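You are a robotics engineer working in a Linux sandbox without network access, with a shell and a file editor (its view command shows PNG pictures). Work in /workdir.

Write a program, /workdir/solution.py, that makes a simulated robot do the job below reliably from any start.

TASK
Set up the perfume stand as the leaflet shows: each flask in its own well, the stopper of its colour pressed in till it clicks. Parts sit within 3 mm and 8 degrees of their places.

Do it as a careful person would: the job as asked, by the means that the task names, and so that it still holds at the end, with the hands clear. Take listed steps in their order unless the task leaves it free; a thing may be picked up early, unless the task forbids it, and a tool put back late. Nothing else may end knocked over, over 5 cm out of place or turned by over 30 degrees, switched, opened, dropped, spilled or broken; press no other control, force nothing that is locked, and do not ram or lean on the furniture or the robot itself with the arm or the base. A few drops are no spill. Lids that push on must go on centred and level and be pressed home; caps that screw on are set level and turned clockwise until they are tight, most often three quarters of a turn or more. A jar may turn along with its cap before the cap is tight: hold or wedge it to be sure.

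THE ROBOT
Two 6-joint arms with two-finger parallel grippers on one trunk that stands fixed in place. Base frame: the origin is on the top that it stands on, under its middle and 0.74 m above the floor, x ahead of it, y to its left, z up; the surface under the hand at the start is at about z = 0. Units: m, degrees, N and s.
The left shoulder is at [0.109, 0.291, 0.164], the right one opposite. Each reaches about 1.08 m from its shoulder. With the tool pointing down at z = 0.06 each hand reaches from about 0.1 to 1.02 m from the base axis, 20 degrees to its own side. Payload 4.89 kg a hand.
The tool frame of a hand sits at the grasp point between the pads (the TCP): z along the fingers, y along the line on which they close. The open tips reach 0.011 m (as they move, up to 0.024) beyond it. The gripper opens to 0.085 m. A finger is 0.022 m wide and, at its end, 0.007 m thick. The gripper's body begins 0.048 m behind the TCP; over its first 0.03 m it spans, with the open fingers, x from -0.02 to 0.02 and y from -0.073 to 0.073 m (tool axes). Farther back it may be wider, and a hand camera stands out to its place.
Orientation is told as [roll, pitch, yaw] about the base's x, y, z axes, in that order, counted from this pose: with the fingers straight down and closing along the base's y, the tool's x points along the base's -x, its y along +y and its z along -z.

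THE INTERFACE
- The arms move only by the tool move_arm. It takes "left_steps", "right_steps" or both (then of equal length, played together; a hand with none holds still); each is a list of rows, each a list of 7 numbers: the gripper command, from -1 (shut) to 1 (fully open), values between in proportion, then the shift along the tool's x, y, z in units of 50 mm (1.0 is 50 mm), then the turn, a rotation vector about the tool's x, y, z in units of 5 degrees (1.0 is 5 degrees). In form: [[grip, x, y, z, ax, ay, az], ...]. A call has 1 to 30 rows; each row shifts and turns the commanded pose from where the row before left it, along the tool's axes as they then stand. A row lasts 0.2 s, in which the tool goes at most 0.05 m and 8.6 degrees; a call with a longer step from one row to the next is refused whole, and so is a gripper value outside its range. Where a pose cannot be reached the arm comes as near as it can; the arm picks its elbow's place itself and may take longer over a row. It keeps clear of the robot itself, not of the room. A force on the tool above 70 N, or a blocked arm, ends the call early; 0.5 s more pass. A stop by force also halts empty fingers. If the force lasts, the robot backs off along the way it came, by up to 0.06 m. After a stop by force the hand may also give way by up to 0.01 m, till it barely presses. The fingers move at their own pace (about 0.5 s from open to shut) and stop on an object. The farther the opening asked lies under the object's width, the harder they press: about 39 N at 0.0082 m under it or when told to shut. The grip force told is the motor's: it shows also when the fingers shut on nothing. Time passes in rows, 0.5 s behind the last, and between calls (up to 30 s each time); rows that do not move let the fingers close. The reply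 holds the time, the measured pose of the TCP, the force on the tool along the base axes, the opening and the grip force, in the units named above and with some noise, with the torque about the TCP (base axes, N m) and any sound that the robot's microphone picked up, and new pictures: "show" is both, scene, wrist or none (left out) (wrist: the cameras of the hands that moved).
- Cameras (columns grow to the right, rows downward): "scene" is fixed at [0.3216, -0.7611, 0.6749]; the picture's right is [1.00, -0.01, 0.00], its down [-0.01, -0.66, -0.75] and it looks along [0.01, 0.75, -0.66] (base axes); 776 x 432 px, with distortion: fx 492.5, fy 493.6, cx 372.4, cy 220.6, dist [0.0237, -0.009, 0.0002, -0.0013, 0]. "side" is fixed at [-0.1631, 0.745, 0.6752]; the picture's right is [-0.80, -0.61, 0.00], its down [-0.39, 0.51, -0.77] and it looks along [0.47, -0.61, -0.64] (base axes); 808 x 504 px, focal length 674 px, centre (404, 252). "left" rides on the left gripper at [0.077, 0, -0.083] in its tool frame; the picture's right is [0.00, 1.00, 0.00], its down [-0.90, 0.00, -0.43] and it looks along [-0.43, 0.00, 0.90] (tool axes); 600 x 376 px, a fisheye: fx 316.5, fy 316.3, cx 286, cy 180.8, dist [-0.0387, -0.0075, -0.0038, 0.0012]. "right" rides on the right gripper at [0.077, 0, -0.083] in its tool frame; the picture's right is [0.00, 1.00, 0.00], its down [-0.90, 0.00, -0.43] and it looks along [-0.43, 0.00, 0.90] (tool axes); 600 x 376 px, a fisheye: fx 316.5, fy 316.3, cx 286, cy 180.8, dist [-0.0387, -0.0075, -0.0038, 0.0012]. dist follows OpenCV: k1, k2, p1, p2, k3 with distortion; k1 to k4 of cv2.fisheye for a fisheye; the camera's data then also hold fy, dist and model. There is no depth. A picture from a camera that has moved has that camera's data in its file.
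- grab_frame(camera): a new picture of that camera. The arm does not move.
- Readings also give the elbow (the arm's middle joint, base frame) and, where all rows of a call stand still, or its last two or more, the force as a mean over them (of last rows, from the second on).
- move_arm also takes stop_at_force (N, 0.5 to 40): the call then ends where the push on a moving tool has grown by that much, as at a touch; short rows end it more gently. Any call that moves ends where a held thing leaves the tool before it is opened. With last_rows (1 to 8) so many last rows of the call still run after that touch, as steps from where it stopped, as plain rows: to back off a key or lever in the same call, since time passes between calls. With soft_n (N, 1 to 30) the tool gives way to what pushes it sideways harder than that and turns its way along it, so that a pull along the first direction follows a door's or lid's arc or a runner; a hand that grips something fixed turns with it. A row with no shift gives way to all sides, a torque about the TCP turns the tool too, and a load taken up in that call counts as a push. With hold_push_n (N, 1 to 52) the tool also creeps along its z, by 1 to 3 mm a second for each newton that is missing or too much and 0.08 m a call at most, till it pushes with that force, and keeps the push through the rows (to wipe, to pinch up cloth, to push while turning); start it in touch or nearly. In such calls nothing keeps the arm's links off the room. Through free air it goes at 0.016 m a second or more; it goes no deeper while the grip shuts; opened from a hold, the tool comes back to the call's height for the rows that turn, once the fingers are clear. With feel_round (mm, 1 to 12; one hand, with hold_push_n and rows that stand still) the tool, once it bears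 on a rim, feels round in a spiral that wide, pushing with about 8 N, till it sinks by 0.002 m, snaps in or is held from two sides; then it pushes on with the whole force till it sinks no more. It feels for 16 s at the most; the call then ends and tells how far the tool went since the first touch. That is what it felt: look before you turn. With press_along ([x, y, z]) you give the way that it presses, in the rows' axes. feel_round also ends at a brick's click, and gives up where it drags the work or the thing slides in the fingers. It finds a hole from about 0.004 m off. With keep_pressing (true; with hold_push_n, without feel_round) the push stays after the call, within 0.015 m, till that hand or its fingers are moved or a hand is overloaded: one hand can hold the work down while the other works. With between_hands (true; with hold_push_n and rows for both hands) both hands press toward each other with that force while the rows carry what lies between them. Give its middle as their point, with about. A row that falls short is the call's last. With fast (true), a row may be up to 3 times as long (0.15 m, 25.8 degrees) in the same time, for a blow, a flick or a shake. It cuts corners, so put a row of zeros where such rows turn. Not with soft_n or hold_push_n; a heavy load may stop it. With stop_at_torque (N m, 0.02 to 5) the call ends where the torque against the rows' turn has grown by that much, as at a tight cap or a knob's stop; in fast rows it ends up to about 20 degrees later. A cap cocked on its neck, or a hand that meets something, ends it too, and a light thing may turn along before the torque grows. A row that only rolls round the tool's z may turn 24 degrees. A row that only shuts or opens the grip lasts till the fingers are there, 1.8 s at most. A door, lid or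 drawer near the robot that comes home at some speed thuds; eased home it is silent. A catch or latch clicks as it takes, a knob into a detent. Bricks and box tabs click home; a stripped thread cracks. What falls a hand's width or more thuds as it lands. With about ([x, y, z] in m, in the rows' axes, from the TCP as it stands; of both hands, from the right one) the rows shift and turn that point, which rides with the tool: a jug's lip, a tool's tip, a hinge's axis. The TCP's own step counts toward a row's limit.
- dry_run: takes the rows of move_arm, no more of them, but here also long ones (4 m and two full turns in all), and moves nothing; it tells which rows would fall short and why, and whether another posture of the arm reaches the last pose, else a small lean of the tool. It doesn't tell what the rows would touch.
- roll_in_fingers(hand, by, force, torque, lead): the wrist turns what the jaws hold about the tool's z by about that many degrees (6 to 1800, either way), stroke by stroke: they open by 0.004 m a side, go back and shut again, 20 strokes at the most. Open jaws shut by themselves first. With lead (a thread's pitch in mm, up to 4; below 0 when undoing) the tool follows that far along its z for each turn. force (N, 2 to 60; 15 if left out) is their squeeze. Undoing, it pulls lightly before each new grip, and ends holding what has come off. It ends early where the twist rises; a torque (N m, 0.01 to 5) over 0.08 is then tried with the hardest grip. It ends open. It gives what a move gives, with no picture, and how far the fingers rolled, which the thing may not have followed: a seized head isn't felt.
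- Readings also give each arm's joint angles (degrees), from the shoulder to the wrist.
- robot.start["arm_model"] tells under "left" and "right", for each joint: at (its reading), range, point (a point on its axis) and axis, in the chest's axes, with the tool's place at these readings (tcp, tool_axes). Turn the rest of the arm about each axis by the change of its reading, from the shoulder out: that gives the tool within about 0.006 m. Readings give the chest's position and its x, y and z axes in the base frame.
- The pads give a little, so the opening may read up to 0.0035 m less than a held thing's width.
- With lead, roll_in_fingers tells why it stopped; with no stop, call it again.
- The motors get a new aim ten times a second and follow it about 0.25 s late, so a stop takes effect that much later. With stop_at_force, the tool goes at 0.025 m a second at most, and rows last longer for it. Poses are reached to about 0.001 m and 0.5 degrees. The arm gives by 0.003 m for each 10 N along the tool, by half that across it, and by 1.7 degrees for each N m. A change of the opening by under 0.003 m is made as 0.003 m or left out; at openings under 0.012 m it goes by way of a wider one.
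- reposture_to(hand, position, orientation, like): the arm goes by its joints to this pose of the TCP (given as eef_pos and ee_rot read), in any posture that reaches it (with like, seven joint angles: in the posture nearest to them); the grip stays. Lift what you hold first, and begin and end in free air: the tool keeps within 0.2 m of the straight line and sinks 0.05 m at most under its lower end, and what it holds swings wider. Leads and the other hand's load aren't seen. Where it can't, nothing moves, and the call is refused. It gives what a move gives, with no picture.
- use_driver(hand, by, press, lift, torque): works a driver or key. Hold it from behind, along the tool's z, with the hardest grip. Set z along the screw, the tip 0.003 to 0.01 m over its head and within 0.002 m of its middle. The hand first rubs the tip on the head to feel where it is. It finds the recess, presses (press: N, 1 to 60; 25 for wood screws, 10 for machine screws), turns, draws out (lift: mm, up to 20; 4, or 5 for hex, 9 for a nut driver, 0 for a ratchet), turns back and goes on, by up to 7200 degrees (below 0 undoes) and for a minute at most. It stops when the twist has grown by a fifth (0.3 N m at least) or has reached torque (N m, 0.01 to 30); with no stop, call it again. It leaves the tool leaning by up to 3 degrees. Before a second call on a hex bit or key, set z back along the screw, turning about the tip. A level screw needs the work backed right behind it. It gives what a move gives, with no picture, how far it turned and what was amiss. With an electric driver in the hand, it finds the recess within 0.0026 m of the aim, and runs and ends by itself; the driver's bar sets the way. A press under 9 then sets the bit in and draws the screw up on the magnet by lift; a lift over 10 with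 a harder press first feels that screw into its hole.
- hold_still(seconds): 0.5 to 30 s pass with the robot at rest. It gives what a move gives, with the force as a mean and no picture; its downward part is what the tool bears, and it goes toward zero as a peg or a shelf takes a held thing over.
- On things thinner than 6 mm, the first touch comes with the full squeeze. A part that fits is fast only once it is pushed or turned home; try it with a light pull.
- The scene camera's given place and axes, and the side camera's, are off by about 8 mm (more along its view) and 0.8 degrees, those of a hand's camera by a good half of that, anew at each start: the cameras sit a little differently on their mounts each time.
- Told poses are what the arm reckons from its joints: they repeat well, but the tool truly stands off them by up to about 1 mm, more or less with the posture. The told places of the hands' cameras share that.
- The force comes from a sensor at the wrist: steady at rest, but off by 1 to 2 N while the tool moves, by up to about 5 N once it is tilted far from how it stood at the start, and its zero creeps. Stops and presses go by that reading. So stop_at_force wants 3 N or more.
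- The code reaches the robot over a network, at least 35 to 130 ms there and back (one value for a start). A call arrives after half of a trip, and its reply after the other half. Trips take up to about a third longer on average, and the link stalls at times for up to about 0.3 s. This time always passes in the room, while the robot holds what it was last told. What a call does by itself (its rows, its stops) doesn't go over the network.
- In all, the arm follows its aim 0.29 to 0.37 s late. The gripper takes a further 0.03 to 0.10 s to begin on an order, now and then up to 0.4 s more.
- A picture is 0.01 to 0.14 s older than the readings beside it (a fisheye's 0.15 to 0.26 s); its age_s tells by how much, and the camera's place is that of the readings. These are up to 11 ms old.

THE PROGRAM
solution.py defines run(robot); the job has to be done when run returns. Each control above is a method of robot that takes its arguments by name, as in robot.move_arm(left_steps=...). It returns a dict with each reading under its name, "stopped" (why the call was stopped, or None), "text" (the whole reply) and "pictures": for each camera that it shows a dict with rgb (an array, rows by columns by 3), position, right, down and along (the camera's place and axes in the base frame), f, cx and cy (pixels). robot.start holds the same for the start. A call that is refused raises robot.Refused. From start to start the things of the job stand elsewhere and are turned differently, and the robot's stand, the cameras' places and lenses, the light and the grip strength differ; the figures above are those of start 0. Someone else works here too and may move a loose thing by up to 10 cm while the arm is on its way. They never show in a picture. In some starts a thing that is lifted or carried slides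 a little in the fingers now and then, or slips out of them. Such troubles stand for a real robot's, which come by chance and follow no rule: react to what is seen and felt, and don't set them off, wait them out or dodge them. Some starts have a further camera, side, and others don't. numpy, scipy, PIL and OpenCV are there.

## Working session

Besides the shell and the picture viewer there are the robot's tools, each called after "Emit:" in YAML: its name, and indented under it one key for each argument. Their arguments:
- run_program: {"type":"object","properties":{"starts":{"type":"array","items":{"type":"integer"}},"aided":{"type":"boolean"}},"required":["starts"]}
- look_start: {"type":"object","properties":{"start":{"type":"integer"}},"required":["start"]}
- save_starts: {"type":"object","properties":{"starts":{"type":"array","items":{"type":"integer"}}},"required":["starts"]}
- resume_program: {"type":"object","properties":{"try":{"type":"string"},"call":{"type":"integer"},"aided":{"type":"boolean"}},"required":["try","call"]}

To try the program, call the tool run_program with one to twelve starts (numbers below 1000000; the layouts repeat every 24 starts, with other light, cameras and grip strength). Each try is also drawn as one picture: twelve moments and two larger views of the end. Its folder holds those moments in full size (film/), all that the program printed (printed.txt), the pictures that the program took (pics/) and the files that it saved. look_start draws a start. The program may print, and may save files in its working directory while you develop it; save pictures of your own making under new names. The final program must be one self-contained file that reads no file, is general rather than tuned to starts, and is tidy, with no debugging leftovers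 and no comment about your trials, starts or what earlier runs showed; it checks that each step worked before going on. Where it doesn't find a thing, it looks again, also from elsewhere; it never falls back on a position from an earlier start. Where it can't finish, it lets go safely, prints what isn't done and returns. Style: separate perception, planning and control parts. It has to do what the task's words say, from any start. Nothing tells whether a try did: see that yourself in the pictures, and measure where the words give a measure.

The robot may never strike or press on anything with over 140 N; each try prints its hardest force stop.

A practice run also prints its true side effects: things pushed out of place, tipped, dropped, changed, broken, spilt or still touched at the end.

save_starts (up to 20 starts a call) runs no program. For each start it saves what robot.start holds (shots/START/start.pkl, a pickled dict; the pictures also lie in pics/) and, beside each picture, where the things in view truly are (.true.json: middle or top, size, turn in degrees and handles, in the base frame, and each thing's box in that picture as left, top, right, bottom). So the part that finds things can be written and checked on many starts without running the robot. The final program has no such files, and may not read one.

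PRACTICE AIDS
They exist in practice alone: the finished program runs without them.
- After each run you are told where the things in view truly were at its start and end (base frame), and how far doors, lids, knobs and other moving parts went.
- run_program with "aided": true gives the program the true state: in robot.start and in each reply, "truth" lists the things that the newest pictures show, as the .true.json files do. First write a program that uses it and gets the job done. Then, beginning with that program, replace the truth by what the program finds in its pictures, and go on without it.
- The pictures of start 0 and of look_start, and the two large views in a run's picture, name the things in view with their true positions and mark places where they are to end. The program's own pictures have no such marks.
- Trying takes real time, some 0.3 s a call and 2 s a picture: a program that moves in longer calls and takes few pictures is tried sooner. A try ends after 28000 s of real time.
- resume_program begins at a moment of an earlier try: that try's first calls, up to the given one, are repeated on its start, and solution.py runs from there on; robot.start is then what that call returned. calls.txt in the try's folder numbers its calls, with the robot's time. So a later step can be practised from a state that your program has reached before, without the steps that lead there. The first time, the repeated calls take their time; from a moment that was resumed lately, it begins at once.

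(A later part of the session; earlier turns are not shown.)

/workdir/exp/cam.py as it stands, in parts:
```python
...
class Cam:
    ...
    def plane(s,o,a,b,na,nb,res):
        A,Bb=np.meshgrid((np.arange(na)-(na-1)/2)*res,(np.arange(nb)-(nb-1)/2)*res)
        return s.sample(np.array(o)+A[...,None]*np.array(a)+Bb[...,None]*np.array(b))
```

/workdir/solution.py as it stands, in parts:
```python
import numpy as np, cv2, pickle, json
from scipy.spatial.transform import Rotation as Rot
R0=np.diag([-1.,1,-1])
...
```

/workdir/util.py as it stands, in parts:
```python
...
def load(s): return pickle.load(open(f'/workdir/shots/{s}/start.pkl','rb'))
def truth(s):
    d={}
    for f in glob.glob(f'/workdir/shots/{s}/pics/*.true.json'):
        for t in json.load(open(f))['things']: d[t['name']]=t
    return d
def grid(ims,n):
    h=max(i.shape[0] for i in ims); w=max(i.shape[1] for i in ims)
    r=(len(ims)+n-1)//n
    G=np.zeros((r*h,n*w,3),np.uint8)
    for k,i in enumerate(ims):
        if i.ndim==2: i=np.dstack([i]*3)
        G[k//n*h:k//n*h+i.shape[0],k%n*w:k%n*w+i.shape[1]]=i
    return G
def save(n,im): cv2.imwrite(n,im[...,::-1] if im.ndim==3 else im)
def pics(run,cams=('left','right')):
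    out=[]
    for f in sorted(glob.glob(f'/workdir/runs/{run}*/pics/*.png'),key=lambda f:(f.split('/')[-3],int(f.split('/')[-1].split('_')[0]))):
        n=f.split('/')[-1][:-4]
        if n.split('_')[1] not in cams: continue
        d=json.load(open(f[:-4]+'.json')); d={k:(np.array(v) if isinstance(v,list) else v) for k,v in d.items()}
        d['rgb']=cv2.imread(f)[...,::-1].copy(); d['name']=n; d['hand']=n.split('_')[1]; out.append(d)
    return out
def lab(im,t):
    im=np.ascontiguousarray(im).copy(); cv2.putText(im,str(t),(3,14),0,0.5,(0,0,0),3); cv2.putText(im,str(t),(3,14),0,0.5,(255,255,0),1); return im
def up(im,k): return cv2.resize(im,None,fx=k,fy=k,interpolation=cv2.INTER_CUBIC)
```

```bash
cd /workdir; cat $(ls -d runs/* | tail -1)/printed.txt | cut -c1-200 | head -22;  python3 -c "
from util import *
P=pics('007')[-4:]
save('v/a.png',grid([lab(up(p['rgb'][::-1,::-1],1.5),p['name']) for p in P],2))
"
```

```text
grip 0.0 29.1 [-0.3, -0.1, -0.2] None
go right [ 0.308  -0.0845  0.179 ] err [ 0.3  0.  -0.3] [-0.   0.2  0.2] F [0.2, -0.4, -0.5] w 0.0 
go right [ 0.308  -0.0845  0.154 ] err [-0.1 -0.6  0.3] [ 0.2 -0.1 -0.3] F [0.0, -0.2, 0.4] w 0.0 
go right [ 0.308  -0.0845  0.139 ] err [ 0.3 -0.2  9.1] [ 0.2 -0.2 -0.1] F [0.2, -0.5, 0.8] w 0.0 stopped in row 5 (right hand): the force on the to
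[0.3083, -0.0847, 0.1481]
[0.3085, -0.0846, 0.1479] [-0.2, -0.7, 4.7] 0.0 [] None
[0.3082, -0.0837, 0.1476] [0.3, -0.7, 10.0] 0.0 [] None
[0.3087, -0.0841, 0.1475] [-0.7, -0.4, 12.2] 0.0 [] None
[0.3085, -0.084, 0.1466] [-1.0, -2.5, 16.6] 0.0 ['heard: snap'] snap
[0.3084, -0.0843, 0.1465] [-0.9, -1.4, 20.1] 0.0 [] None
[0.3095, -0.0839, 0.1465] [-2.3, -3.4, 26.6] 0.0 [] None
[0.3097, -0.0839, 0.1465] [-2.8, -3.0, 30.8] 0.0 [] None
[0.3094, -0.0839, 0.1464] [-2.4, -4.3, 35.7] 0.0 [] None
[0.3099, -0.0838, 0.1464] [-3.6, -4.6, 40.9] 0.0 [] None
[0.3099, -0.0837, 0.1464] [-3.7, -6.4, 45.7] 0.0 [] None
[0.31, -0.0838, 0.1463] [-4.3, -7.0, 51.3] 0.0 [] None
   TRUE sandstone stand [0.3, 0.02, 0.018] -90.0 0 [0.0, 0.036]
   TRUE blue flask [0.309, -0.084, 0.054] -90.0 1 [0.019, 0.089]
   TRUE blue stopper [0.309, -0.084, 0.09] -109.0 1 [0.057, 0.123]
go right [ 0.308  -0.0845  0.239 ] err [ -0.9  -0.6 -20. ] [0.2 0.9 0.3] F [0.1, 0.0, -0.8] w 0.0 
   TRUE sandstone stand [0.3, 0.02, 0.018] -90.0 0 [0.0, 0.036]
   TRUE blue flask [0.308, -0.084, 0.054] -90.0 0 [0.019, 0.089]
```

View /workdir/v/a.png

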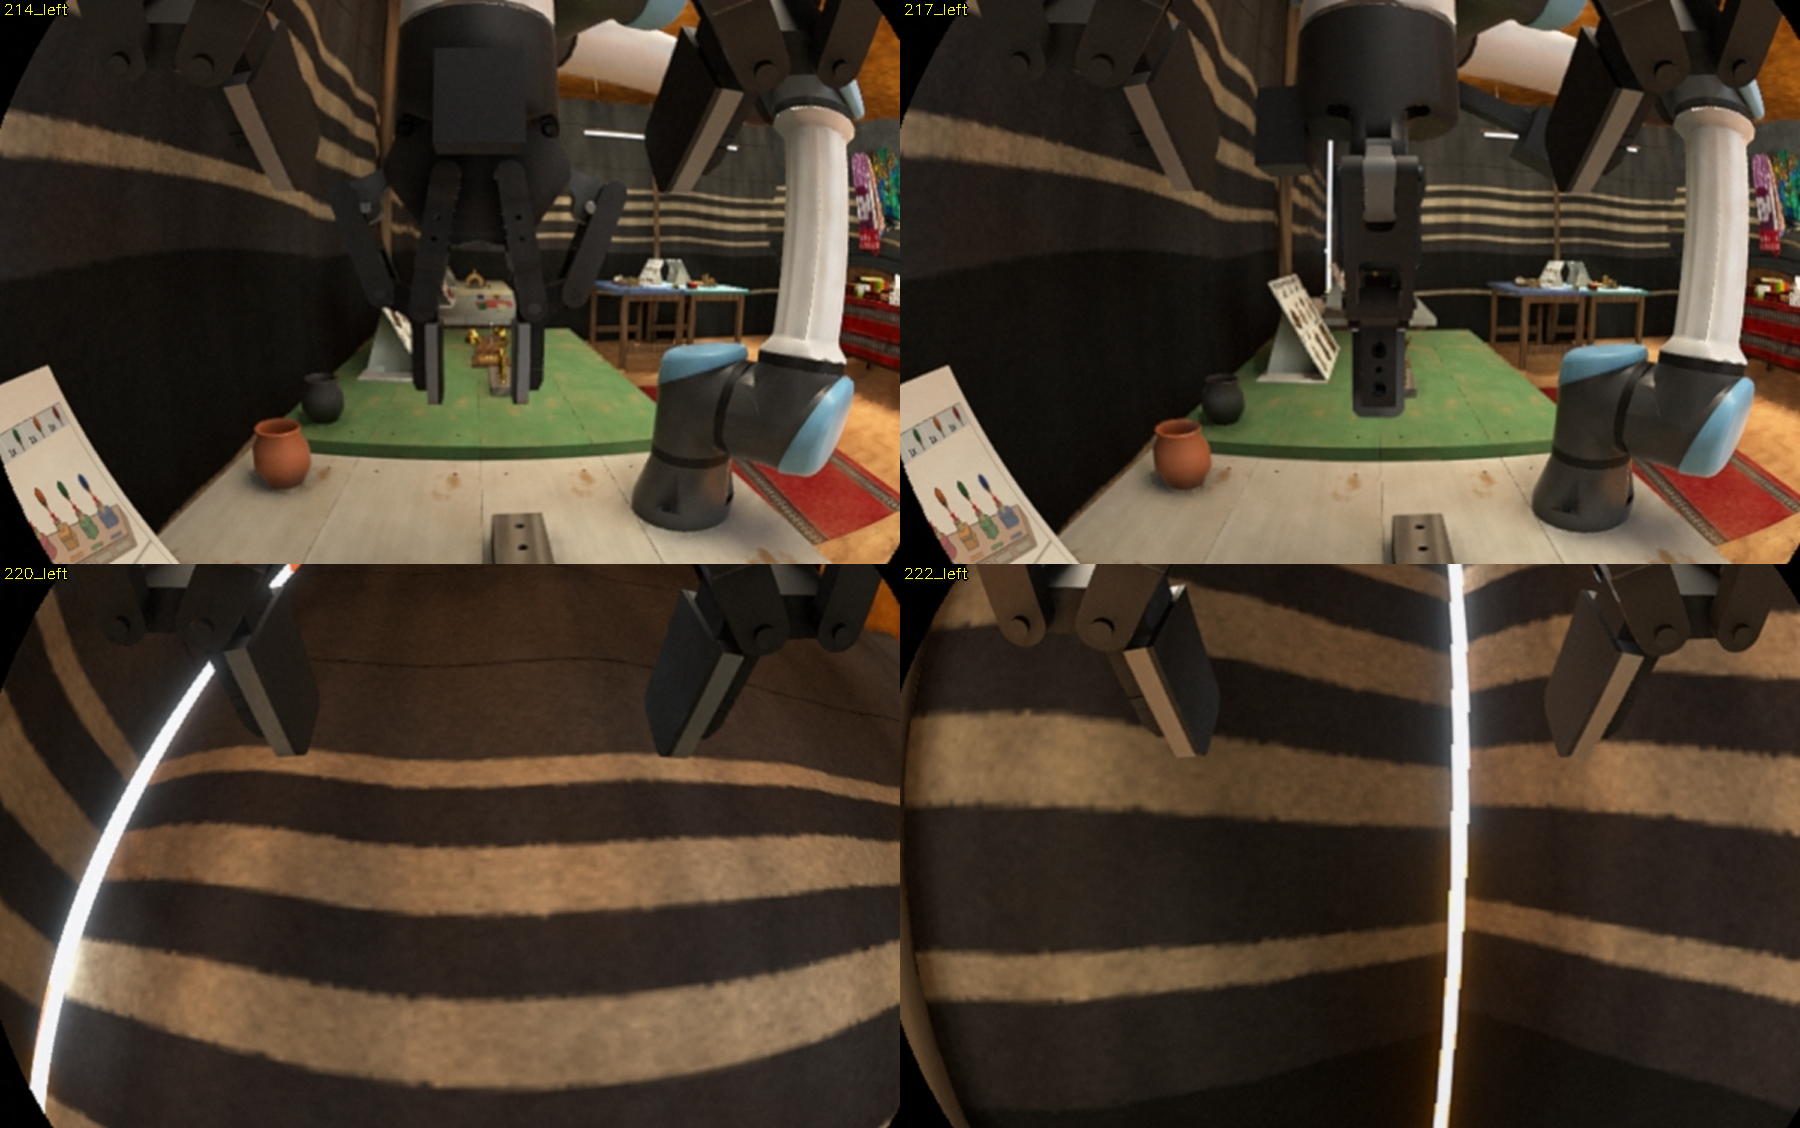

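```bash
cd /workdir; cat > exp/m3.py <<'E'
import sys; sys.path[:0]=['/workdir','/workdir/exp']
from util import *; from cam import *
corr=np.load('exp/corr5left.npy')
P={p['name']:p for p in pics('007')}
def g(im):
    im=(255*(im/255.)**0.5).astype(np.uint8); h,w=im.shape[:2]
    im[(h//2)%40::40,::4]=(0,255,255); im[::4,(w//2)%40::40]=(0,255,255); im[h//2,::2]=255; im[::2,w//2]=255; return im
ims=[g(Cam(P[n],corr).plane([.35,-.1+o,.36],[-1,0,0],[0,0,-1],881,761,0.00025)) for n,o in(('214_left',0.011),('217_left',0))]
save('v/a.png',grid(ims,2))
# leaflet + post overlay on fixed cameras
def pj(p,X):
    R=np.stack([p['right'],p['down'],p['along']],1); q=(np.array(X)-p['position'])@R; m=q[:,:2]/q[:,2:]
    k=p.get('dist',[0]*5); r=(m**2).sum(1,keepdims=True); m=m*(1+k[0]*r+k[1]*r*r)
    return m*p['f']+[p['cx'],p['cy']]
ims=[]
for s,cn in((0,'scene'),(1,'scene'),(18,'scene'),(9,'scene')):
    p=load(s)['pictures'][cn]; im=up(p['rgb'],1.25); t=truth(s)['leaflet']; y=np.radians(t['yaw']); R=np.array([[np.cos(y),-np.sin(y),0],[np.sin(y),np.cos(y),0],[0,0,1]])
    def poly(X,c): cv2.polylines(im,[(pj(p,X)*1.25).astype(np.int32)],True,c,1)
    c=np.r_[t['centre'][:2],0]
    poly(np.array([[-.21,-.0965,0.002],[.21,-.0965,0.002],[.21,.094,.265],[-.21,.094,.265]])@R.T+c,(255,0,255))
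    a=np.linspace(0,6.28,20); poly(np.c_[.045*np.cos(a),.045*np.sin(a),0*a],(0,255,0))
    poly([[-.07,-.02,.1],[.07,-.02,.1],[.07,.02,.1],[-.07,.02,.1]],(0,255,0)); poly([[0,0,.1],[-.15,0,.6]],(0,255,0))
    ims.append(im)
save('v/b.png',grid(ims,2))
E
python3 exp/m3.py
```

```text
(no output)
```

View /workdir/v/a.png

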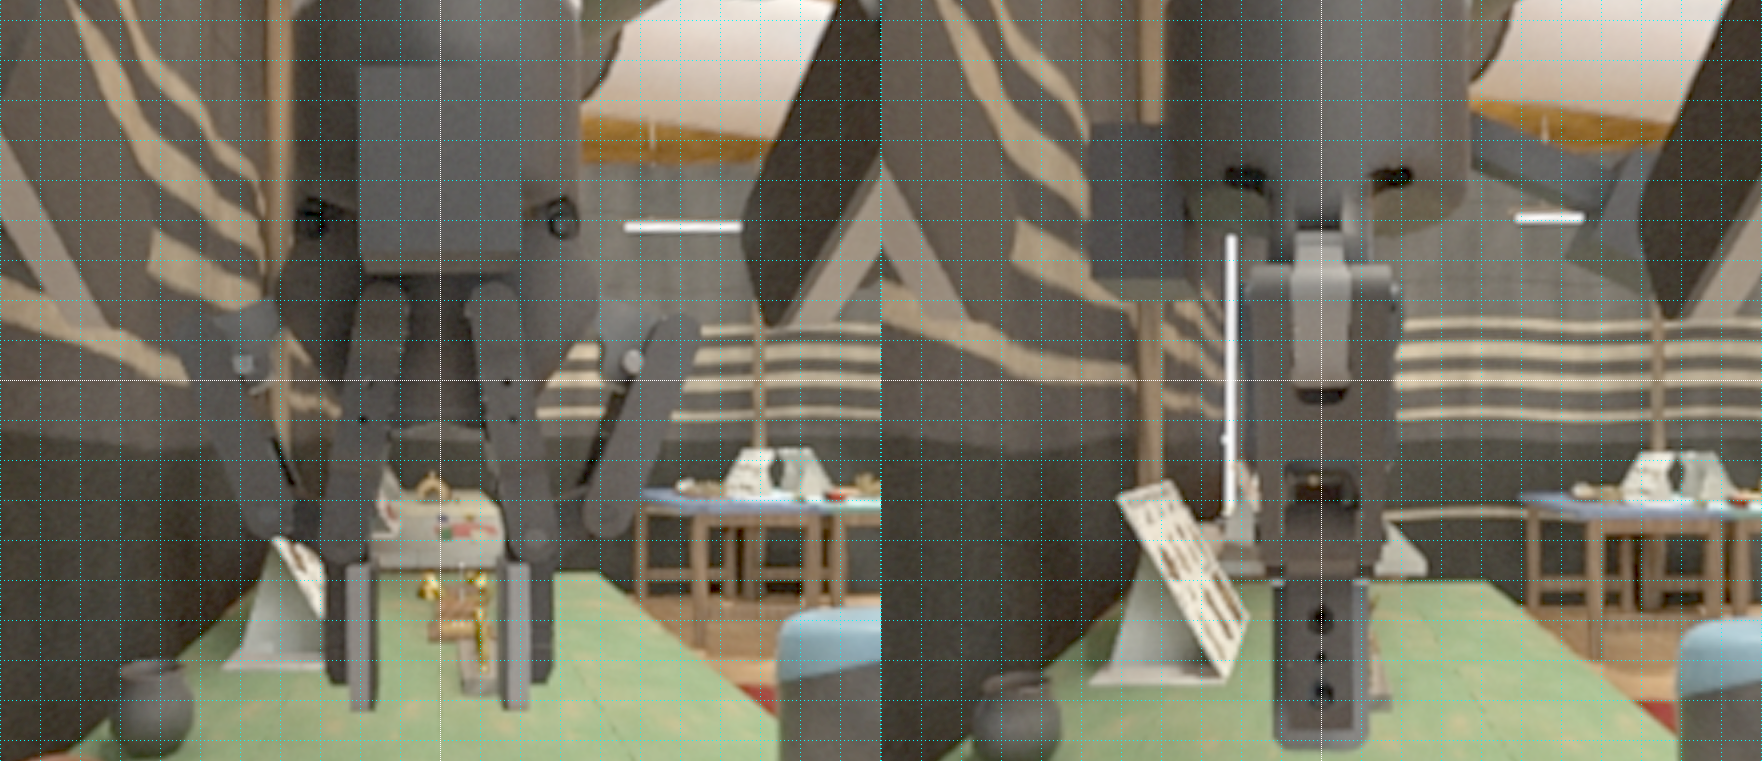

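View /workdir/v/b.png

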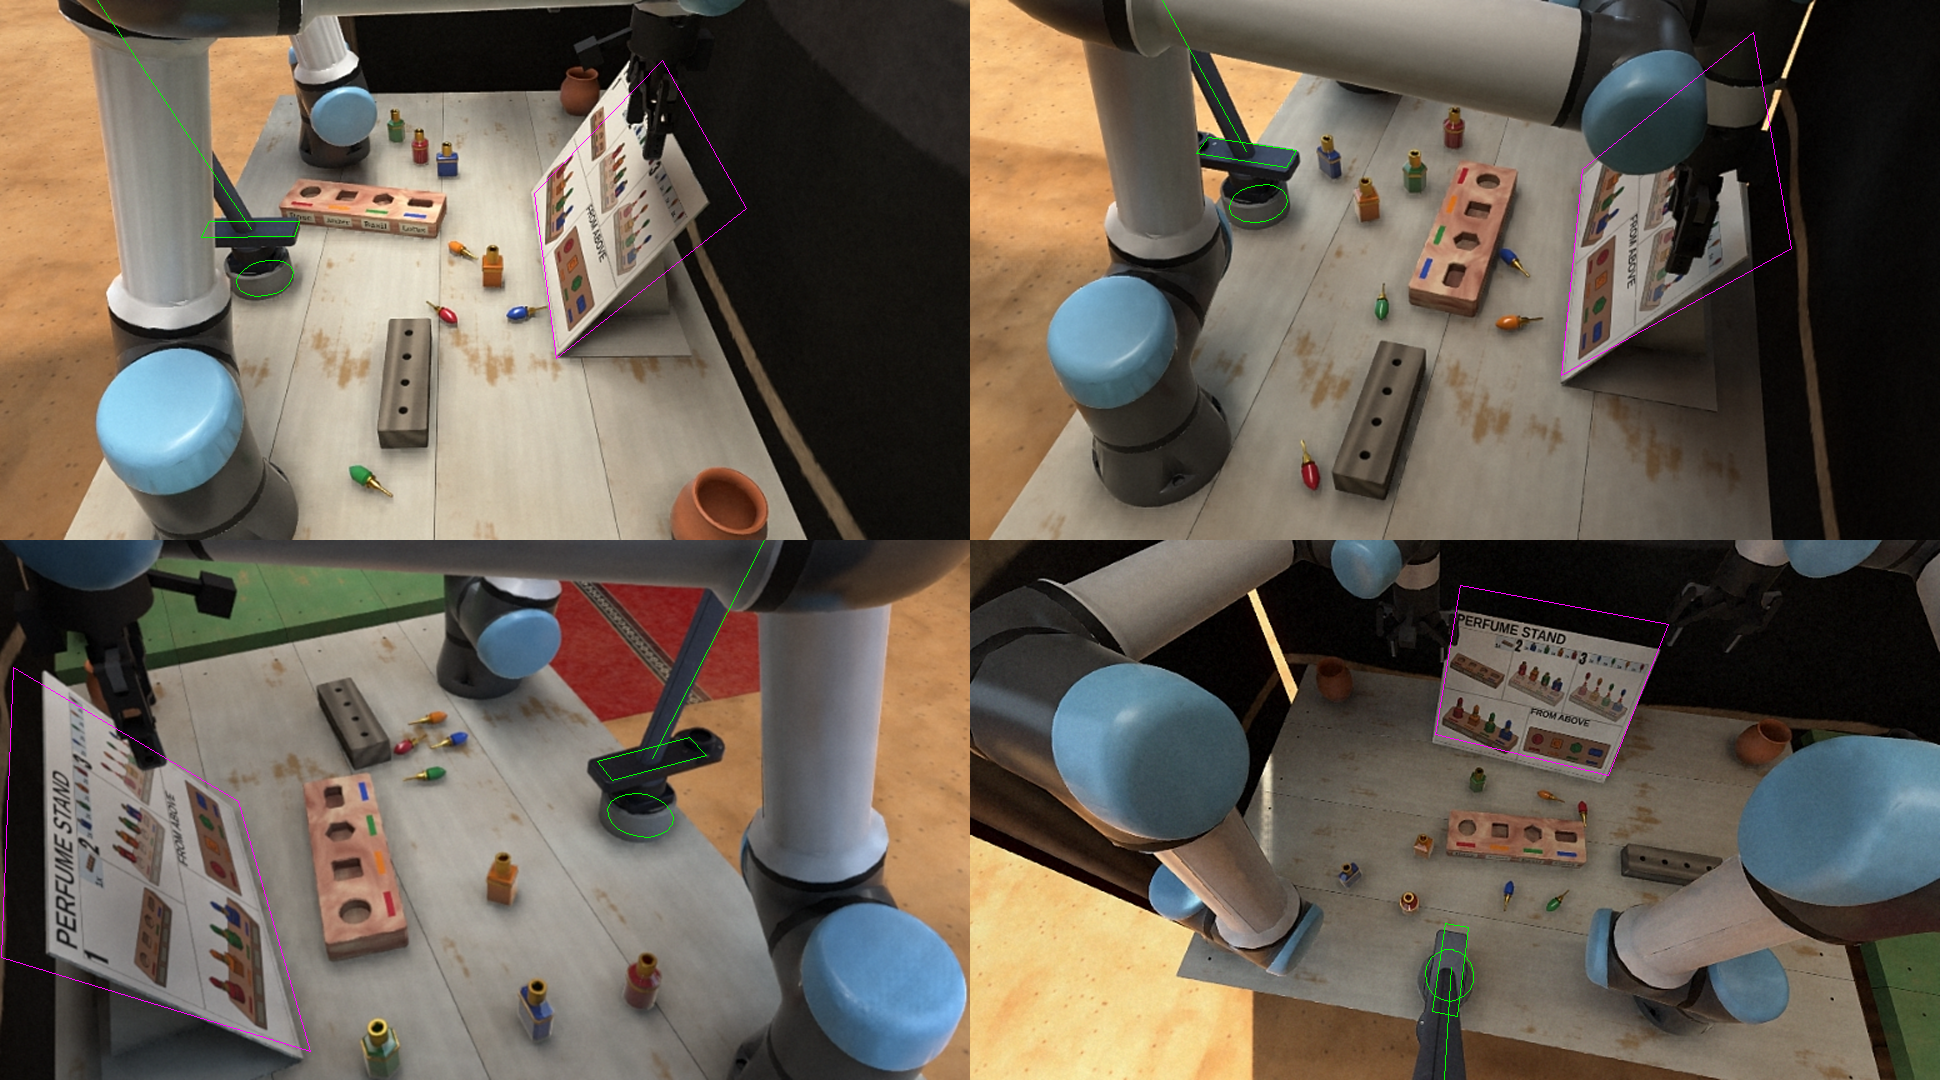

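```bash
cd /workdir; mkdir -p src; cat > src/a_head.py <<'E'
"""Sets up the perfume stand: every flask into its well, then every stopper pressed into its flask.

The file has five parts: the sizes of the things, perception (hand-camera pictures to poses),
planning (kinematics, clearances, grasps, routes), control (one arm's guarded moves) and the job.
Poses are 4 x 4 matrices in the base frame; lengths are in metres and angles in radians.
"""
import itertools
from dataclasses import dataclass, field

import cv2
import numpy as np
from scipy import ndimage, optimize
from scipy.spatial.transform import Rotation

# ======================================================================================
# THE THINGS AND SOME GEOMETRY
# ======================================================================================

MM = 0.001
DEG = np.pi / 180
UP = np.array([0.0, 0.0, 1.0])
HANDS = ("left", "right")
COLOURS = ("red", "orange", "green", "blue")

# Stand: origin under its middle, x along the row of wells, a colour bar before each well.
STAND_SIZE = np.array([290, 95, 36]) * MM
STAND_TOP = STAND_SIZE[2]
WELL_X = dict(zip(COLOURS, np.array([-105, -35, 35, 105]) * MM))
WELL_Y, WELL_FLOOR = 8 * MM, 19 * MM
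BAR_Y, BAR_HALF = -33 * MM, np.array([20, 4.5]) * MM

RACK_SIZE = np.array([190, 60, 40]) * MM

# Leaflet: origin at the middle of its lower edge, leaning back toward its +y.
LEAFLET_WIDTH, LEAFLET_LENGTH, LEAFLET_DEPTH, LEAFLET_SLOPE = 0.42, 0.305, 0.193, 60 * DEG

# Flask: origin under its foot, z up through the neck.
FLASK_HEIGHT, BODY_HEIGHT, BAND_HEIGHT = 70 * MM, 44 * MM, 39 * MM
NECK_RADIUS, MOUTH_RADIUS, NECK_MIDDLE = 9.2 * MM, 6.5 * MM, 61.5 * MM
BODY_HALF = dict(zip(COLOURS, np.array([[18, 18], [16.5, 16.5], [17, 19.6], [22, 11.5]]) * MM))
SYMMETRY = {"red": 12, "orange": 4, "green": 6, "blue": 2}

# Stopper: origin in the middle of its head's barrel, z from the wand toward the head's point.
HEAD_RADIUS, HEAD_POINT, COLLAR_DROP, WAND_DROP = 9.5 * MM, 19.5 * MM, 14.5 * MM, 46.5 * MM


def pose(position=(0, 0, 0), rotation=None):
    matrix = np.eye(4)
    matrix[:3, 3] = position
    if rotation is not None:
        matrix[:3, :3] = rotation
    return matrix


def turn(axis, angle):
    return Rotation.from_euler(axis, angle).as_matrix()


def flat_pose(x, y, yaw, z=0.0):
    c, s = np.cos(yaw), np.sin(yaw)
    return pose((x, y, z), [[c, -s, 0], [s, c, 0], [0, 0, 1]])


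def yaw_of(matrix):
    return np.arctan2(matrix[1, 0], matrix[0, 0])


def shifted(matrix, shift):
    moved = np.array(matrix)
    moved[..., :3, 3] += shift
    return moved


def apply(matrix, points):
    """Points (P, 3) carried by one pose or by a stack of poses."""
    return np.asarray(points) @ np.swapaxes(matrix[..., :3, :3], -1, -2) + matrix[..., None, :3, 3]


def unit(vector):
    return vector / (np.linalg.norm(vector, axis=-1, keepdims=True) + 1e-12)


def wrap(angle):
    return (angle + np.pi) % (2 * np.pi) - np.pi


def step_between(start, end):
    """Shift and rotation vector from one pose to another, in the axes of the first."""
    step = np.linalg.inv(start) @ end
    return step[:3, 3], Rotation.from_matrix(step[:3, :3]).as_rotvec()


def gap_between(start, end):
    return tuple(np.linalg.norm(part) for part in step_between(start, end))


def line_between(start, end, stride, twist=7 * DEG):
    """Poses on the straight way to `end`, without `start`."""
    shift, spin = step_between(start, end)
    count = max(1, int(np.ceil(max(np.linalg.norm(shift) / stride, np.linalg.norm(spin) / twist))))
    return np.array([start @ pose(shift * share, Rotation.from_rotvec(spin * share).as_matrix())
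                     for share in np.arange(1, count + 1) / count])


class Setback(Exception):
    """A step did not work; the job looks again and tries anew."""


@dataclass
class Scene:
    """What is known of the table. Parts are keyed by (kind, colour)."""
    stand: np.ndarray = None
    rack: np.ndarray = None
    leaflet: np.ndarray = None
    pots: list = field(default_factory=list)
    parts: dict = field(default_factory=dict)

    def home(self, part):
        """The pose in which a part belongs."""
        kind, colour = part
        height = WELL_FLOOR + (FLASK_HEIGHT + COLLAR_DROP if kind == "stopper" else 0)
        return self.stand @ pose((WELL_X[colour], WELL_Y, height))


E
cat > src/c_kin.py <<'E'
# ======================================================================================
# PLANNING
# ======================================================================================

# The right arm; the left one is its mirror image, with the same joint readings.
SHOULDER = np.array([0.06, -0.42, 0.164])
UPPER_ARM, FOREARM, WRIST_LINK, TOOL_LINK = 0.425, 0.392, 0.1, 0.242
UPPER_OFFSET, FOREARM_OFFSET, WRIST_OFFSET = 0.138, 0.007, 0.134
JOINT_LOW = np.array([-75, -60, 16, -55, 22, -166]) * DEG
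JOINT_HIGH = np.array([110, 100, 156, 235, 158, 166]) * DEG
PARKED = np.array([70, -5, 40, 35, 90, 0]) * DEG
MIRROR = np.diag([1.0, -1.0, 1.0, 1.0])
LINK_RADII = np.array([0.072, 0.068, 0.058, 0.062, 0.045, 0.048, 0.048, 0.046])
LINK_BALLS = ((1, [1.0]), (2, [0.3, 0.6, 1.0]), (3, [0.5]), (4, np.linspace(0, 0.9, 8)),
              (5, [0, 0.35, 0.7]), (6, [0, 0.5]), (7, [0, 0.45]))

FINGER_TIP, FINGER_HALF_WIDTH = 23.5 * MM, 11 * MM
CAMERA_AT = np.array([0.077, 0.0, -0.083])
TOOL_DOWN = np.diag([-1.0, 1.0, -1.0])
FRONT_WALL_X, SIDE_WALL_Y = 0.75, 0.68
ARM_MARGIN = 8 * MM


def arm_chain(hand, joints):
    """Tool poses (N, 4, 4) and the points (N, 9, 3) between which the links lie."""
    pan, lift, elbow, wrist, bend, roll = np.atleast_2d(joints).T[..., None]
    out = np.hstack([np.cos(pan), np.sin(pan), 0 * pan])
    side = np.cross(UP, out)
    pitch = lift + elbow - wrist
    link = np.cos(pitch) * out - np.sin(pitch) * UP
    z = np.cos(bend) * side - np.sin(bend) * (np.sin(pitch) * out + np.cos(pitch) * UP)
    x = -np.cos(roll) * link - np.sin(roll) * np.cross(z, link)
    shoulder = SHOULDER + 0 * out
    knee = shoulder + UPPER_ARM * (np.sin(lift) * out + np.cos(lift) * UP)
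    cuff = knee + FOREARM * (np.sin(lift + elbow) * out + np.cos(lift + elbow) * UP)
    centre = cuff + WRIST_OFFSET * side + WRIST_LINK * link
    points = np.stack([shoulder - 0.14 * UP, shoulder, shoulder + UPPER_OFFSET * side,
                       knee + UPPER_OFFSET * side, knee + FOREARM_OFFSET * side,
                       cuff + FOREARM_OFFSET * side, cuff + WRIST_OFFSET * side,
                       centre, centre + 0.13 * z], axis=1)
    tools = np.tile(np.eye(4), (len(z), 1, 1))
    tools[:, :3] = np.stack([x, np.cross(z, x), z, centre + TOOL_LINK * z], axis=-1)
    if hand == "left":
        return MIRROR @ tools @ MIRROR, points * [1, -1, 1]
    return tools, points


def arm_joints(hand, tools):
    """Joint angles (N, 6) of the elbow-up posture for tool poses; NaN where out of reach."""
    tools = np.reshape(tools, (-1, 4, 4))
    if hand == "left":
        tools = MIRROR @ tools @ MIRROR
    x, z = tools[:, :3, 0], tools[:, :3, 2]
    centre = tools[:, :3, 3] - TOOL_LINK * z - SHOULDER
    with np.errstate(invalid="ignore"):
        radius = np.hypot(centre[:, 0], centre[:, 1])
        pan = wrap(np.arctan2(centre[:, 1], centre[:, 0]) - np.arcsin(WRIST_OFFSET / radius))
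        out = np.stack([np.cos(pan), np.sin(pan), 0 * pan], axis=1)
        bend = np.arccos(np.sum(z * np.cross(UP, out), axis=1))
        pitch = np.arctan2(-np.sum(z * out, axis=1), -z[:, 2])
        link = np.cos(pitch)[:, None] * out - np.sin(pitch)[:, None] * UP
        cuff = centre - WRIST_LINK * link
        ahead, above = np.sum(cuff * out, axis=1), cuff[:, 2]
        elbow = np.arccos((ahead**2 + above**2 - UPPER_ARM**2 - FOREARM**2)
                          / (2 * UPPER_ARM * FOREARM))
    lift = np.arctan2(ahead, above) - np.arctan2(FOREARM * np.sin(elbow),
                                                 UPPER_ARM + FOREARM * np.cos(elbow))
    roll = np.arctan2(-np.sum(x * np.cross(z, link), axis=1), -np.sum(x * link, axis=1))
    return np.stack([pan, lift, elbow, lift + elbow - pitch, bend, roll], axis=1)


def joint_slack(joints):
    """How far (radians) postures keep from the joints' ends and the shoulder's singularity."""
    _, lift, elbow, wrist, _, _ = joints.T
    ahead = (UPPER_ARM * np.sin(lift) + FOREARM * np.sin(lift + elbow)
             + WRIST_LINK * np.cos(lift + elbow - wrist))
    slack = np.minimum(joints - JOINT_LOW, JOINT_HIGH - joints).min(axis=1)
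    return np.nan_to_num(np.minimum(slack, 4 * (ahead - 0.09)), nan=-1.0)


def hand_balls(opening):
    """Balls (x, y, z, radius) in the tool frame that cover the gripper and its camera."""
    half = opening / 2 / MM
    balls = [(0, 0, -76, 28), (0, 0, -116, 43), (0, 0, -150, 44), (-35, 0, -99, 29),
             (81, 0, -95, 26), (52, 0, -112, 15)]
    for side in (-1, 1):
        balls += [(x, side * (half + 3.3), z, 3.6) for x in (-7.6, 0, 7.6) for z in (20, 13)]
        balls += [(x, side * (half + 6.3), z, 7) for x in (-4.5, 4.5) for z in (10, 1, -8)]
        balls += [(x, side * (half + y), -27, 12) for x in (-8, 8) for y in (8, 22)]
        balls += [(0, side * (0.6 * half + 26), -50, 21), (0, side * (0.2 * half + 45), -70, 22)]
    return np.array(balls) * MM


def part_balls(part):
    """Balls in a part's own frame that cover it while it is carried."""
    kind, colour = part
    if kind == "stopper":
        return np.array([(0, 0, z, r) for z, r in ((9, 10), (-4, 11), (-20, 7), (-32, 4),
                                                   (-43, 4))]) * MM
    x, y = BODY_HALF[colour] - 7 * MM
    body = [(i * x, j * y, z * MM, 10 * MM) for i in (-1, 1) for j in (-1, 1) for z in (9, 23, 37)]
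    return np.array(body + [(0, 0, 60 * MM, 12 * MM)])


def block(frame, half=(0, 0, 0), rounding=0.0):
    """An obstacle: a box about a frame's origin, grown all round by `rounding`."""
    return frame, np.array(half, float), rounding


def rod(start, end, radius):
    start, end = np.array(start, float), np.array(end, float)
    axes = np.linalg.svd((end - start)[None])[2].T
    return block(pose((start + end) / 2, axes), (np.linalg.norm(end - start) / 2, 0, 0), radius)


def part_blocks(part, at):
    def along(low, high, radius):
        return rod(*apply(at, [(0, 0, low * MM), (0, 0, high * MM)]), radius * MM)

    kind, colour = part
    if kind == "stopper":
        return [along(-7, 10, 9.5), along(-25, -15, 5), along(-45, -25, 2)]
    half = np.append(BODY_HALF[colour], BODY_HEIGHT / 2) - 4 * MM
    return [block(at @ pose(UP * BODY_HEIGHT / 2), half, 5 * MM), along(45, 63, 10.5)]


def scene_blocks(scene, without=()):
    """The things on the table; where one is not found yet, all the room that it may take up."""
    blocks = [rod((x, y, 0.04), (x, y, 0.06), 0.06) for x, y in scene.pots]
    if scene.leaflet is None:
        blocks.append(block(pose((0.62, 0, 0)), (0.12, 0.5, 0.27)))
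    else:
        sheet = (scene.leaflet @ pose(rotation=turn("x", LEAFLET_SLOPE))
                 @ pose((0, LEAFLET_LENGTH / 2, 0)))
        blocks.append(block(sheet, (LEAFLET_WIDTH / 2, LEAFLET_LENGTH / 2, 0), 4 * MM))
        blocks.append(block(scene.leaflet @ pose((0, 0.7 * LEAFLET_DEPTH, 0)),
                            (LEAFLET_WIDTH / 2, 0.3 * LEAFLET_DEPTH, 0.13)))
    if scene.stand is None:
        blocks.append(block(pose((0.45, 0, 0)), (0.25, 0.6, 0.07)))
    for name, size in (("stand", STAND_SIZE), ("rack", RACK_SIZE)):
        if getattr(scene, name) is not None and name not in without:
            blocks.append(block(getattr(scene, name), size * [0.5, 0.5, 1]))
    for part, at in scene.parts.items():
        if part not in without:
            blocks += part_blocks(part, at)
    return blocks


def robot_blocks(hand, tool):
    """The post between the arms, and one arm as it stands."""
    points = arm_chain(hand, arm_joints(hand, tool))[1][0]
    links = [rod(a, b, r) for a, b, r in zip(points, points[1:], LINK_RADII)]
    gripper = block(tool @ pose((0.022, 0, -0.06)), (0.07, 0.06, 0.07), 0.02)
    post = [block(pose((-0.008, 0, 0.088)), (0.08, 0.024, 0.01), 0.005),
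            block(pose(), (0.03, 0.03, 0.04), 0.022), rod((0, 0, 0.1), (-0.26, 0, 1.0), 0.025)]
    return links + [gripper] + post


def block_gaps(blocks, centres, radii):
    """For each ball (N, B), its distance from the nearest block."""
    flat = centres.reshape(-1, 3).astype(np.float32).T.copy()
    nearest = np.full(flat.shape[1], np.inf, np.float32)
    for frame, half, rounding in blocks:
        frame = frame.astype(np.float32)
        local = np.abs(frame[:3, :3].T @ (flat - frame[:3, 3:])) - half[:, None].astype(np.float32)
        np.maximum(local, 0, out=local)
        np.minimum(nearest, np.sqrt((local * local).sum(axis=0)) - rounding, out=nearest)
    return nearest.reshape(centres.shape[:-1]) - radii


class Space:
    """The room that one arm has, with its fingers at some opening and perhaps a part in them."""

    def __init__(self, hand, other_tool, things, opening, load=None):
        self.hand, self.things = hand, things
        self.robot = robot_blocks(HANDS[hand == "left"], other_tool)
        self.balls = hand_balls(opening)
        if load is not None:
            part, in_hand = load
            balls = part_balls(part)
            self.balls = np.vstack([self.balls, np.c_[apply(in_hand, balls[:, :3]), balls[:, 3]]])

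    def clearance(self, joints):
        """The least distance from anything, for each posture; below 0 where it is not allowed."""
        joints = np.atleast_2d(joints)
        slack = joint_slack(joints)
        result = np.where(slack < 0, 0.1 * slack, 1.0)
        near = slack > -10 * DEG
        if near.any():
            result[near] = np.minimum(result[near], self._gaps(joints[near]))
        return result

    def clearance_at(self, tools):
        return self.clearance(arm_joints(self.hand, tools)).reshape(np.shape(tools)[:-2])

    def _gaps(self, joints):
        tools, points = arm_chain(self.hand, joints)
        links = np.concatenate([[link] * len(shares) for link, shares in LINK_BALLS])
        shares = np.concatenate([shares for _, shares in LINK_BALLS])[:, None]
        centres = np.concatenate([points[:, links] * (1 - shares) + points[:, links + 1] * shares,
                                  apply(tools, self.balls[:, :3])], axis=1)
        radii = np.concatenate([LINK_RADII[links], self.balls[:, 3]])
        links = np.concatenate([links, [8] * len(self.balls)])
        bulky = radii > 14 * MM
        radii = radii + ARM_MARGIN * bulky
        gaps = np.minimum(block_gaps(self.things, centres, radii),
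                          block_gaps(self.robot, centres, radii + ARM_MARGIN * ~bulky))
        table = centres[..., 2] - radii + np.where(radii < 8 * MM, 10 * MM, 0)
        walls = np.minimum(FRONT_WALL_X - centres[..., 0], SIDE_WALL_Y - centres[..., 1]) - radii
        least = np.minimum(gaps, np.minimum(table, walls)).min(axis=1)
        for link, first in ((0, 5), (1, 6), (2, 6), (4, 8)):
            chosen = links >= first
            start, span = points[:, link, None], points[:, link + 1, None] - points[:, link, None]
            offset = centres[:, chosen] - start
            share = np.clip((offset * span).sum(-1) / (span * span).sum(-1), 0, 1)[..., None]
            apart = np.linalg.norm(offset - share * span, axis=-1) - radii[chosen]
            least = np.minimum(least, apart.min(axis=1) - LINK_RADII[link])
        return least

    def route(self, start, goal, rng, level=False):
        """Tool poses along a clear way between two poses. `level` keeps the tool's lean."""
        ends = arm_joints(self.hand, [start, goal])
        if not np.isfinite(ends).all():
            raise Setback("a pose is out of reach")
        for margin in (15 * MM, 6 * MM, 1 * MM):
            for count in (0, 40):
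                nodes = np.vstack([ends, self._waypoints(start, goal, count, margin, rng, level)])
                path = self._shortest(nodes, margin)
                if path:
                    return arm_chain(self.hand, np.vstack(path))[0]
        raise Setback("no clear way for the arm")

    def _waypoints(self, start, goal, count, margin, rng, level):
        tools = [shifted(end, UP * rise) for end in (start, goal) for rise in (0.04, 0.1, 0.2)]
        for _ in range(count):
            end = (start, goal)[rng.integers(2)]
            place = (start + rng.random() * (goal - start))[:3, 3] + rng.normal(0, 0.1, 3)
            place[2] = max(place[2], rng.uniform(0.15, 0.4))
            lean = end[:3, :3] if level or rng.random() < 0.5 else TOOL_DOWN
            tools.append(pose(place, turn("z", rng.normal(0, 1.0)) @ lean))
        joints = arm_joints(self.hand, tools)
        return joints[self.clearance(joints) > margin]

    def _sweep(self, first, last):
        """Postures from one to another, so close that each is well within one row's step."""
        probes = arm_chain(self.hand, np.linspace(first, last, 9))[0]
        steps = np.array([gap_between(a, b) for a, b in zip(probes, probes[1:])])
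        count = int(np.ceil(8 * np.max(steps / [15 * MM, 3.5 * DEG]))) + 2
        return np.linspace(first, last, count)

    def _shortest(self, nodes, margin):
        """Shortest way from node 0 to node 1; legs are checked only once they are wanted."""
        ends = arm_chain(self.hand, nodes[:2])[0][:, :3, 3]
        end_gaps = self.clearance(nodes[:2]) - 0.5 * MM
        weights = np.array([1.5, 1.5, 1.0, 0.6, 0.6, 0.3])
        cost = np.linalg.norm((nodes[:, None] - nodes) * weights, axis=-1) + 0.05
        legs = {}
        for _ in range(150):
            before = csgraph.dijkstra(cost, indices=1, return_predecessors=True)[1]
            if before[0] < 0:
                return None
            path = [0]
            while path[-1] != 1:
                path.append(before[path[-1]])
            for a, b in zip(path, path[1:]):
                if (a, b) in legs:
                    continue
                sweep = self._sweep(nodes[a], nodes[b])
                places = arm_chain(self.hand, sweep)[0][:, None, :3, 3]
                eased = (end_gaps + 0.1 * np.linalg.norm(places - ends, axis=-1)).min(axis=1)
                if (self.clearance(sweep) < np.minimum(margin, eased)).any():
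                    cost[a, b] = cost[b, a] = 0
                    break
                legs[a, b] = sweep[1:]
            else:
                return [legs[leg] for leg in zip(path, path[1:])]
        return None


E
sed -i 's/^from scipy.spatial.transform import Rotation/from scipy.sparse import csgraph\nfrom scipy.spatial.transform import Rotation/' src/a_head.py
cat > src/e_ctl.py <<'E'
# ======================================================================================
# CONTROL
# ======================================================================================

FULL_OPENING = 85 * MM
ROW_SHIFT, ROW_TURN, ROWS_PER_CALL = 50 * MM, 5 * DEG, 30


class Arm:
    """One arm: keeps its commanded pose, sends rows and reads what comes back."""

    def __init__(self, robot, hand):
        self.robot, self.hand = robot, hand
        self.reply = robot.start
        self.aim = self.tool
        self.opening = self.width

    @property
    def tool(self):
        angles = Rotation.from_euler("xyz", self.reply[f"{self.hand}_ee_rot"], degrees=True)
        return pose(self.reply[f"{self.hand}_eef_pos"], angles.as_matrix() @ TOOL_DOWN)

    @property
    def force(self):
        return np.array(self.reply[f"{self.hand}_force"])

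    @property
    def width(self):
        return self.reply[f"{self.hand}_grip_width"]

    @property
    def heard(self):
        return str(self.reply.get("heard") or "")

    def send(self, tools, **options):
        """One call through the given poses. Tells why it was stopped, or None."""
        grip = float(np.clip(2 * self.opening / FULL_OPENING - 1, -1, 1))
        rows, last = [], self.aim
        for tool in tools:
            shift, spin = step_between(last, tool)
            rows.append([grip] + np.r_[shift / ROW_SHIFT, spin / ROW_TURN].tolist())
            last = tool
        self.reply = self.robot.move_arm(**{f"{self.hand}_steps": rows}, **options)
        self.aim = self.tool if self.reply["stopped"] else last
        return self.reply["stopped"]

    def follow(self, tools, stride=45 * MM):
        """Along closely spaced poses through free air, easing in and out."""
        kept = [self.aim]
        for index, (tool, ahead) in enumerate(zip(tools, tools[1:])):
            distance, angle = gap_between(kept[-1], ahead)
            if distance > stride or angle > 8 * DEG or index in (0, len(tools) - 2):
                kept.append(tool)
        kept = kept[1:] + [tools[-1]]
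        for first in range(0, len(kept), ROWS_PER_CALL):
            stopped = self.send(kept[first:first + ROWS_PER_CALL])
            if stopped:
                raise Setback(f"the {self.hand} arm {stopped}")
            distance, angle = gap_between(self.tool, self.aim)
            if distance > 6 * MM or angle > 3 * DEG:
                self.aim = self.tool
                raise Setback(f"the {self.hand} arm fell short")

    def line(self, goal, stride=20 * MM):
        self.follow(line_between(self.aim, goal, stride / 2, 3.5 * DEG), stride)

    def feel(self, goal, force=5.0, stride=4 * MM):
        """Straight and slowly toward a pose. True if a touch ended the move."""
        tools = line_between(self.aim, goal, stride)
        return any(self.send(tools[first:first + ROWS_PER_CALL], stop_at_force=force)
                   for first in range(0, len(tools), ROWS_PER_CALL))

    def settle(self, goal):
        """Onto a nearby pose in free air, taking out what the tool stands off its aim."""
        self.line(goal)
        distance, angle = gap_between(self.tool, goal)
        if distance > 0.6 * MM or angle > 0.4 * DEG:
            self.aim = self.tool
            self.send([goal, goal])

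    def grip(self, opening):
        """Sets the fingers and waits till they are at rest."""
        self.opening = opening
        for _ in range(3):
            before = self.width
            self.send([self.aim])
            if abs(self.width - opening) < 2 * MM or abs(self.width - before) < 0.5 * MM:
                break

    def picture(self):
        """A picture from the hand, once the arm has been still for longer than its age."""
        self.send([self.aim])
        return self.robot.grab_frame(camera=self.hand)["pictures"][self.hand]


E
cat > exp/t_dry.py <<'E'
def run(robot):
    import pickle
    rng=np.random.default_rng(0)
    arms={h:Arm(robot,h) for h in HANDS}; sc=Scene()
    for a in arms.values(): a.line(shifted(a.aim,UP*(0.38-a.aim[2,3])),0.04)
    def space(h,things=None): return Space(h,arms[HANDS[h=='left']].aim,scene_blocks(sc) if things is None else things,0.035)
    for h,a in arms.items():
        a.grip(0.035)
        a.follow(space(h).route(a.aim,arm_chain(h,PARKED)[0][0],rng)); print(a.reply[h+'_joint angles'],gap_between(a.tool,a.aim))
    robot.grab_frame(camera='scene');robot.grab_frame(camera='side')
    a=arms['right']; a.follow(space('right').route(a.aim,pose((.35,-.15,.3),TOOL_DOWN),rng))
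    sp=space('right',[block(pose((5,5,5)))]); out=[]
    T=np.array([pose((rng.uniform(0.02,.45),rng.uniform(-.6,.55),rng.uniform(.03,.25)),turn('z',rng.uniform(-4,4))@turn('y',rng.choice([0,1,1])*rng.uniform(-1.3,1.3))@TOOL_DOWN) for i in range(9000)])
    Q=arm_joints('right',T); c=sp.clearance(Q); ok=np.where((joint_slack(Q)>0)&(c>-0.025)&(c<0.02)&(arm_chain('right',Q)[1][:,:,1].max(1)<0.58))[0][:500]
    for i in ok:
        try: path=sp.route(a.aim,T[i],rng)
        except Setback: continue
        path=path[::-1][::max(3,len(path)//20+1)][::-1]; rows=[]; last=a.aim
        for t in path:
            s,r=step_between(last,t); last=t; rows.append([-0.18]+np.r_[s/ROW_SHIFT,r/ROW_TURN].tolist())
        try: txt=robot.dry_run(right_steps=rows)['text']
        except robot.Refused as e: txt='refused '+str(e)
        out.append((T[i],Q[i],c[i],len(rows),txt))
    pickle.dump(out,open('dry.pkl','wb')); print(len(ok),len(out))
E
cat src/a_head.py src/c_kin.py src/e_ctl.py exp/t_dry.py > solution.py; python3 -c "
from solution import *
from util import *
for s in range(3):
  st=load(s)
  for h in HANDS:
    class R: start=st
    a=Arm(R,h); q=arm_joints(h,a.tool); print((q/DEG).round(1),st[h+'_joint angles'],gap_between(arm_chain(h,q)[0][0],a.tool))
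"
```

```text
[[-20.7  -9.  105.2  96.1  90.  -20.7]] [-20.7, -9.0, 0.0, 105.2, 96.1, 90.0, -20.8] (np.float64(1.3597399555105182e-16), np.float64(1.185836183147501e-16))
[[22.2 13.6 82.1 95.7 89.9 22.2]] [22.1, 13.5, 0.0, 82.1, 95.7, 89.9, 22.2] (np.float64(1.3597399555105182e-16), np.float64(1.1383997535361343e-16))
[[-3.   4.5 93.3 97.9 90.  -3. ]] [-3.0, 4.5, 0.0, 93.3, 97.8, 90.0, -3.0] (np.float64(0.0), np.float64(6.123233995736767e-17))
[[  8.4   8.6  91.7 100.2  90.    8.4]] [8.4, 8.6, 0.0, 91.7, 100.2, 90.0, 8.4] (np.float64(3.2957919968262575e-16), np.float64(7.423619637708942e-17))
[[ 10.3   2.2 101.4 103.5  90.   10.3]] [10.4, 2.1, 0.0, 101.4, 103.5, 90.0, 10.4] (np.float64(8.326672684688674e-17), np.float64(6.123233995736766e-17))
[[ 2.6 -7.  95.9 89.  90.   2.6]] [2.6, -7.0, 0.0, 95.9, 88.9, 90.0, 2.6] (np.float64(1.1102230246251565e-16), np.float64(6.123233995736766e-17))
```

Emit:
run_program:
  starts: [14]

```text
start 14: the program ran to its end; ended at 85 s after 507 calls; force stops 0; side effects: none; picture: runs/008_start14/film.png
truly, at the start (base frame, m): sandstone stand middle [0.14, -0.069, 0.018], turned -92.0 degrees; red flask middle [0.327, 0.173, 0.035], turned 130.0 degrees; orange flask middle [0.231, 0.226, 0.035], turned -150.0 degrees; green flask middle [0.399, 0.098, 0.035], turned -8.0 degrees; blue flask middle [0.356, 0.026, 0.035], turned -34.0 degrees; red stopper middle [0.386, -0.331, 0.01], turned 125.0 degrees; orange stopper middle [0.314, 0.005, 0.01], turned -32.0 degrees; green stopper middle [0.327, -0.376, 0.01], turned 78.0 degrees; blue stopper middle [0.266, -0.259, 0.01], turned -14.0 degrees; leaflet middle [0.595, -0.187, 0.133], turned -84.0 degrees; clay pot middle [0.66, 0.39, 0.046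], turned -90.0 degrees
truly, at the end (base frame, m): sandstone stand middle [0.14, -0.069, 0.018], turned -92.0 degrees; red flask middle [0.327, 0.173, 0.035], turned 130.0 degrees; orange flask middle [0.231, 0.226, 0.035], turned -150.0 degrees; green flask middle [0.399, 0.098, 0.035], turned -8.0 degrees; blue flask middle [0.356, 0.026, 0.035], turned -34.0 degrees; red stopper middle [0.386, -0.331, 0.01], turned 125.0 degrees; orange stopper middle [0.314, 0.005, 0.01], turned -32.0 degrees; green stopper middle [0.327, -0.376, 0.01], turned 78.0 degrees; blue stopper middle [0.266, -0.259, 0.01], turned -14.0 degrees; leaflet middle [0.595, -0.187, 0.133], turned -84.0 degrees; stopper rack middle [0.279, -0.37, 0.02], turned -87.0 degrees
[69.8, -5.3, 0.0, 40.4, 35.3, 89.8, -0.2] (np.float64(0.0006149636877002836), np.float64(0.003902674454303758))
[70.0, -5.1, 0.0, 40.0, 34.9, 89.9, -0.1] (np.float64(0.0011451693119329963), np.float64(0.002468268142335555))
500 498
```

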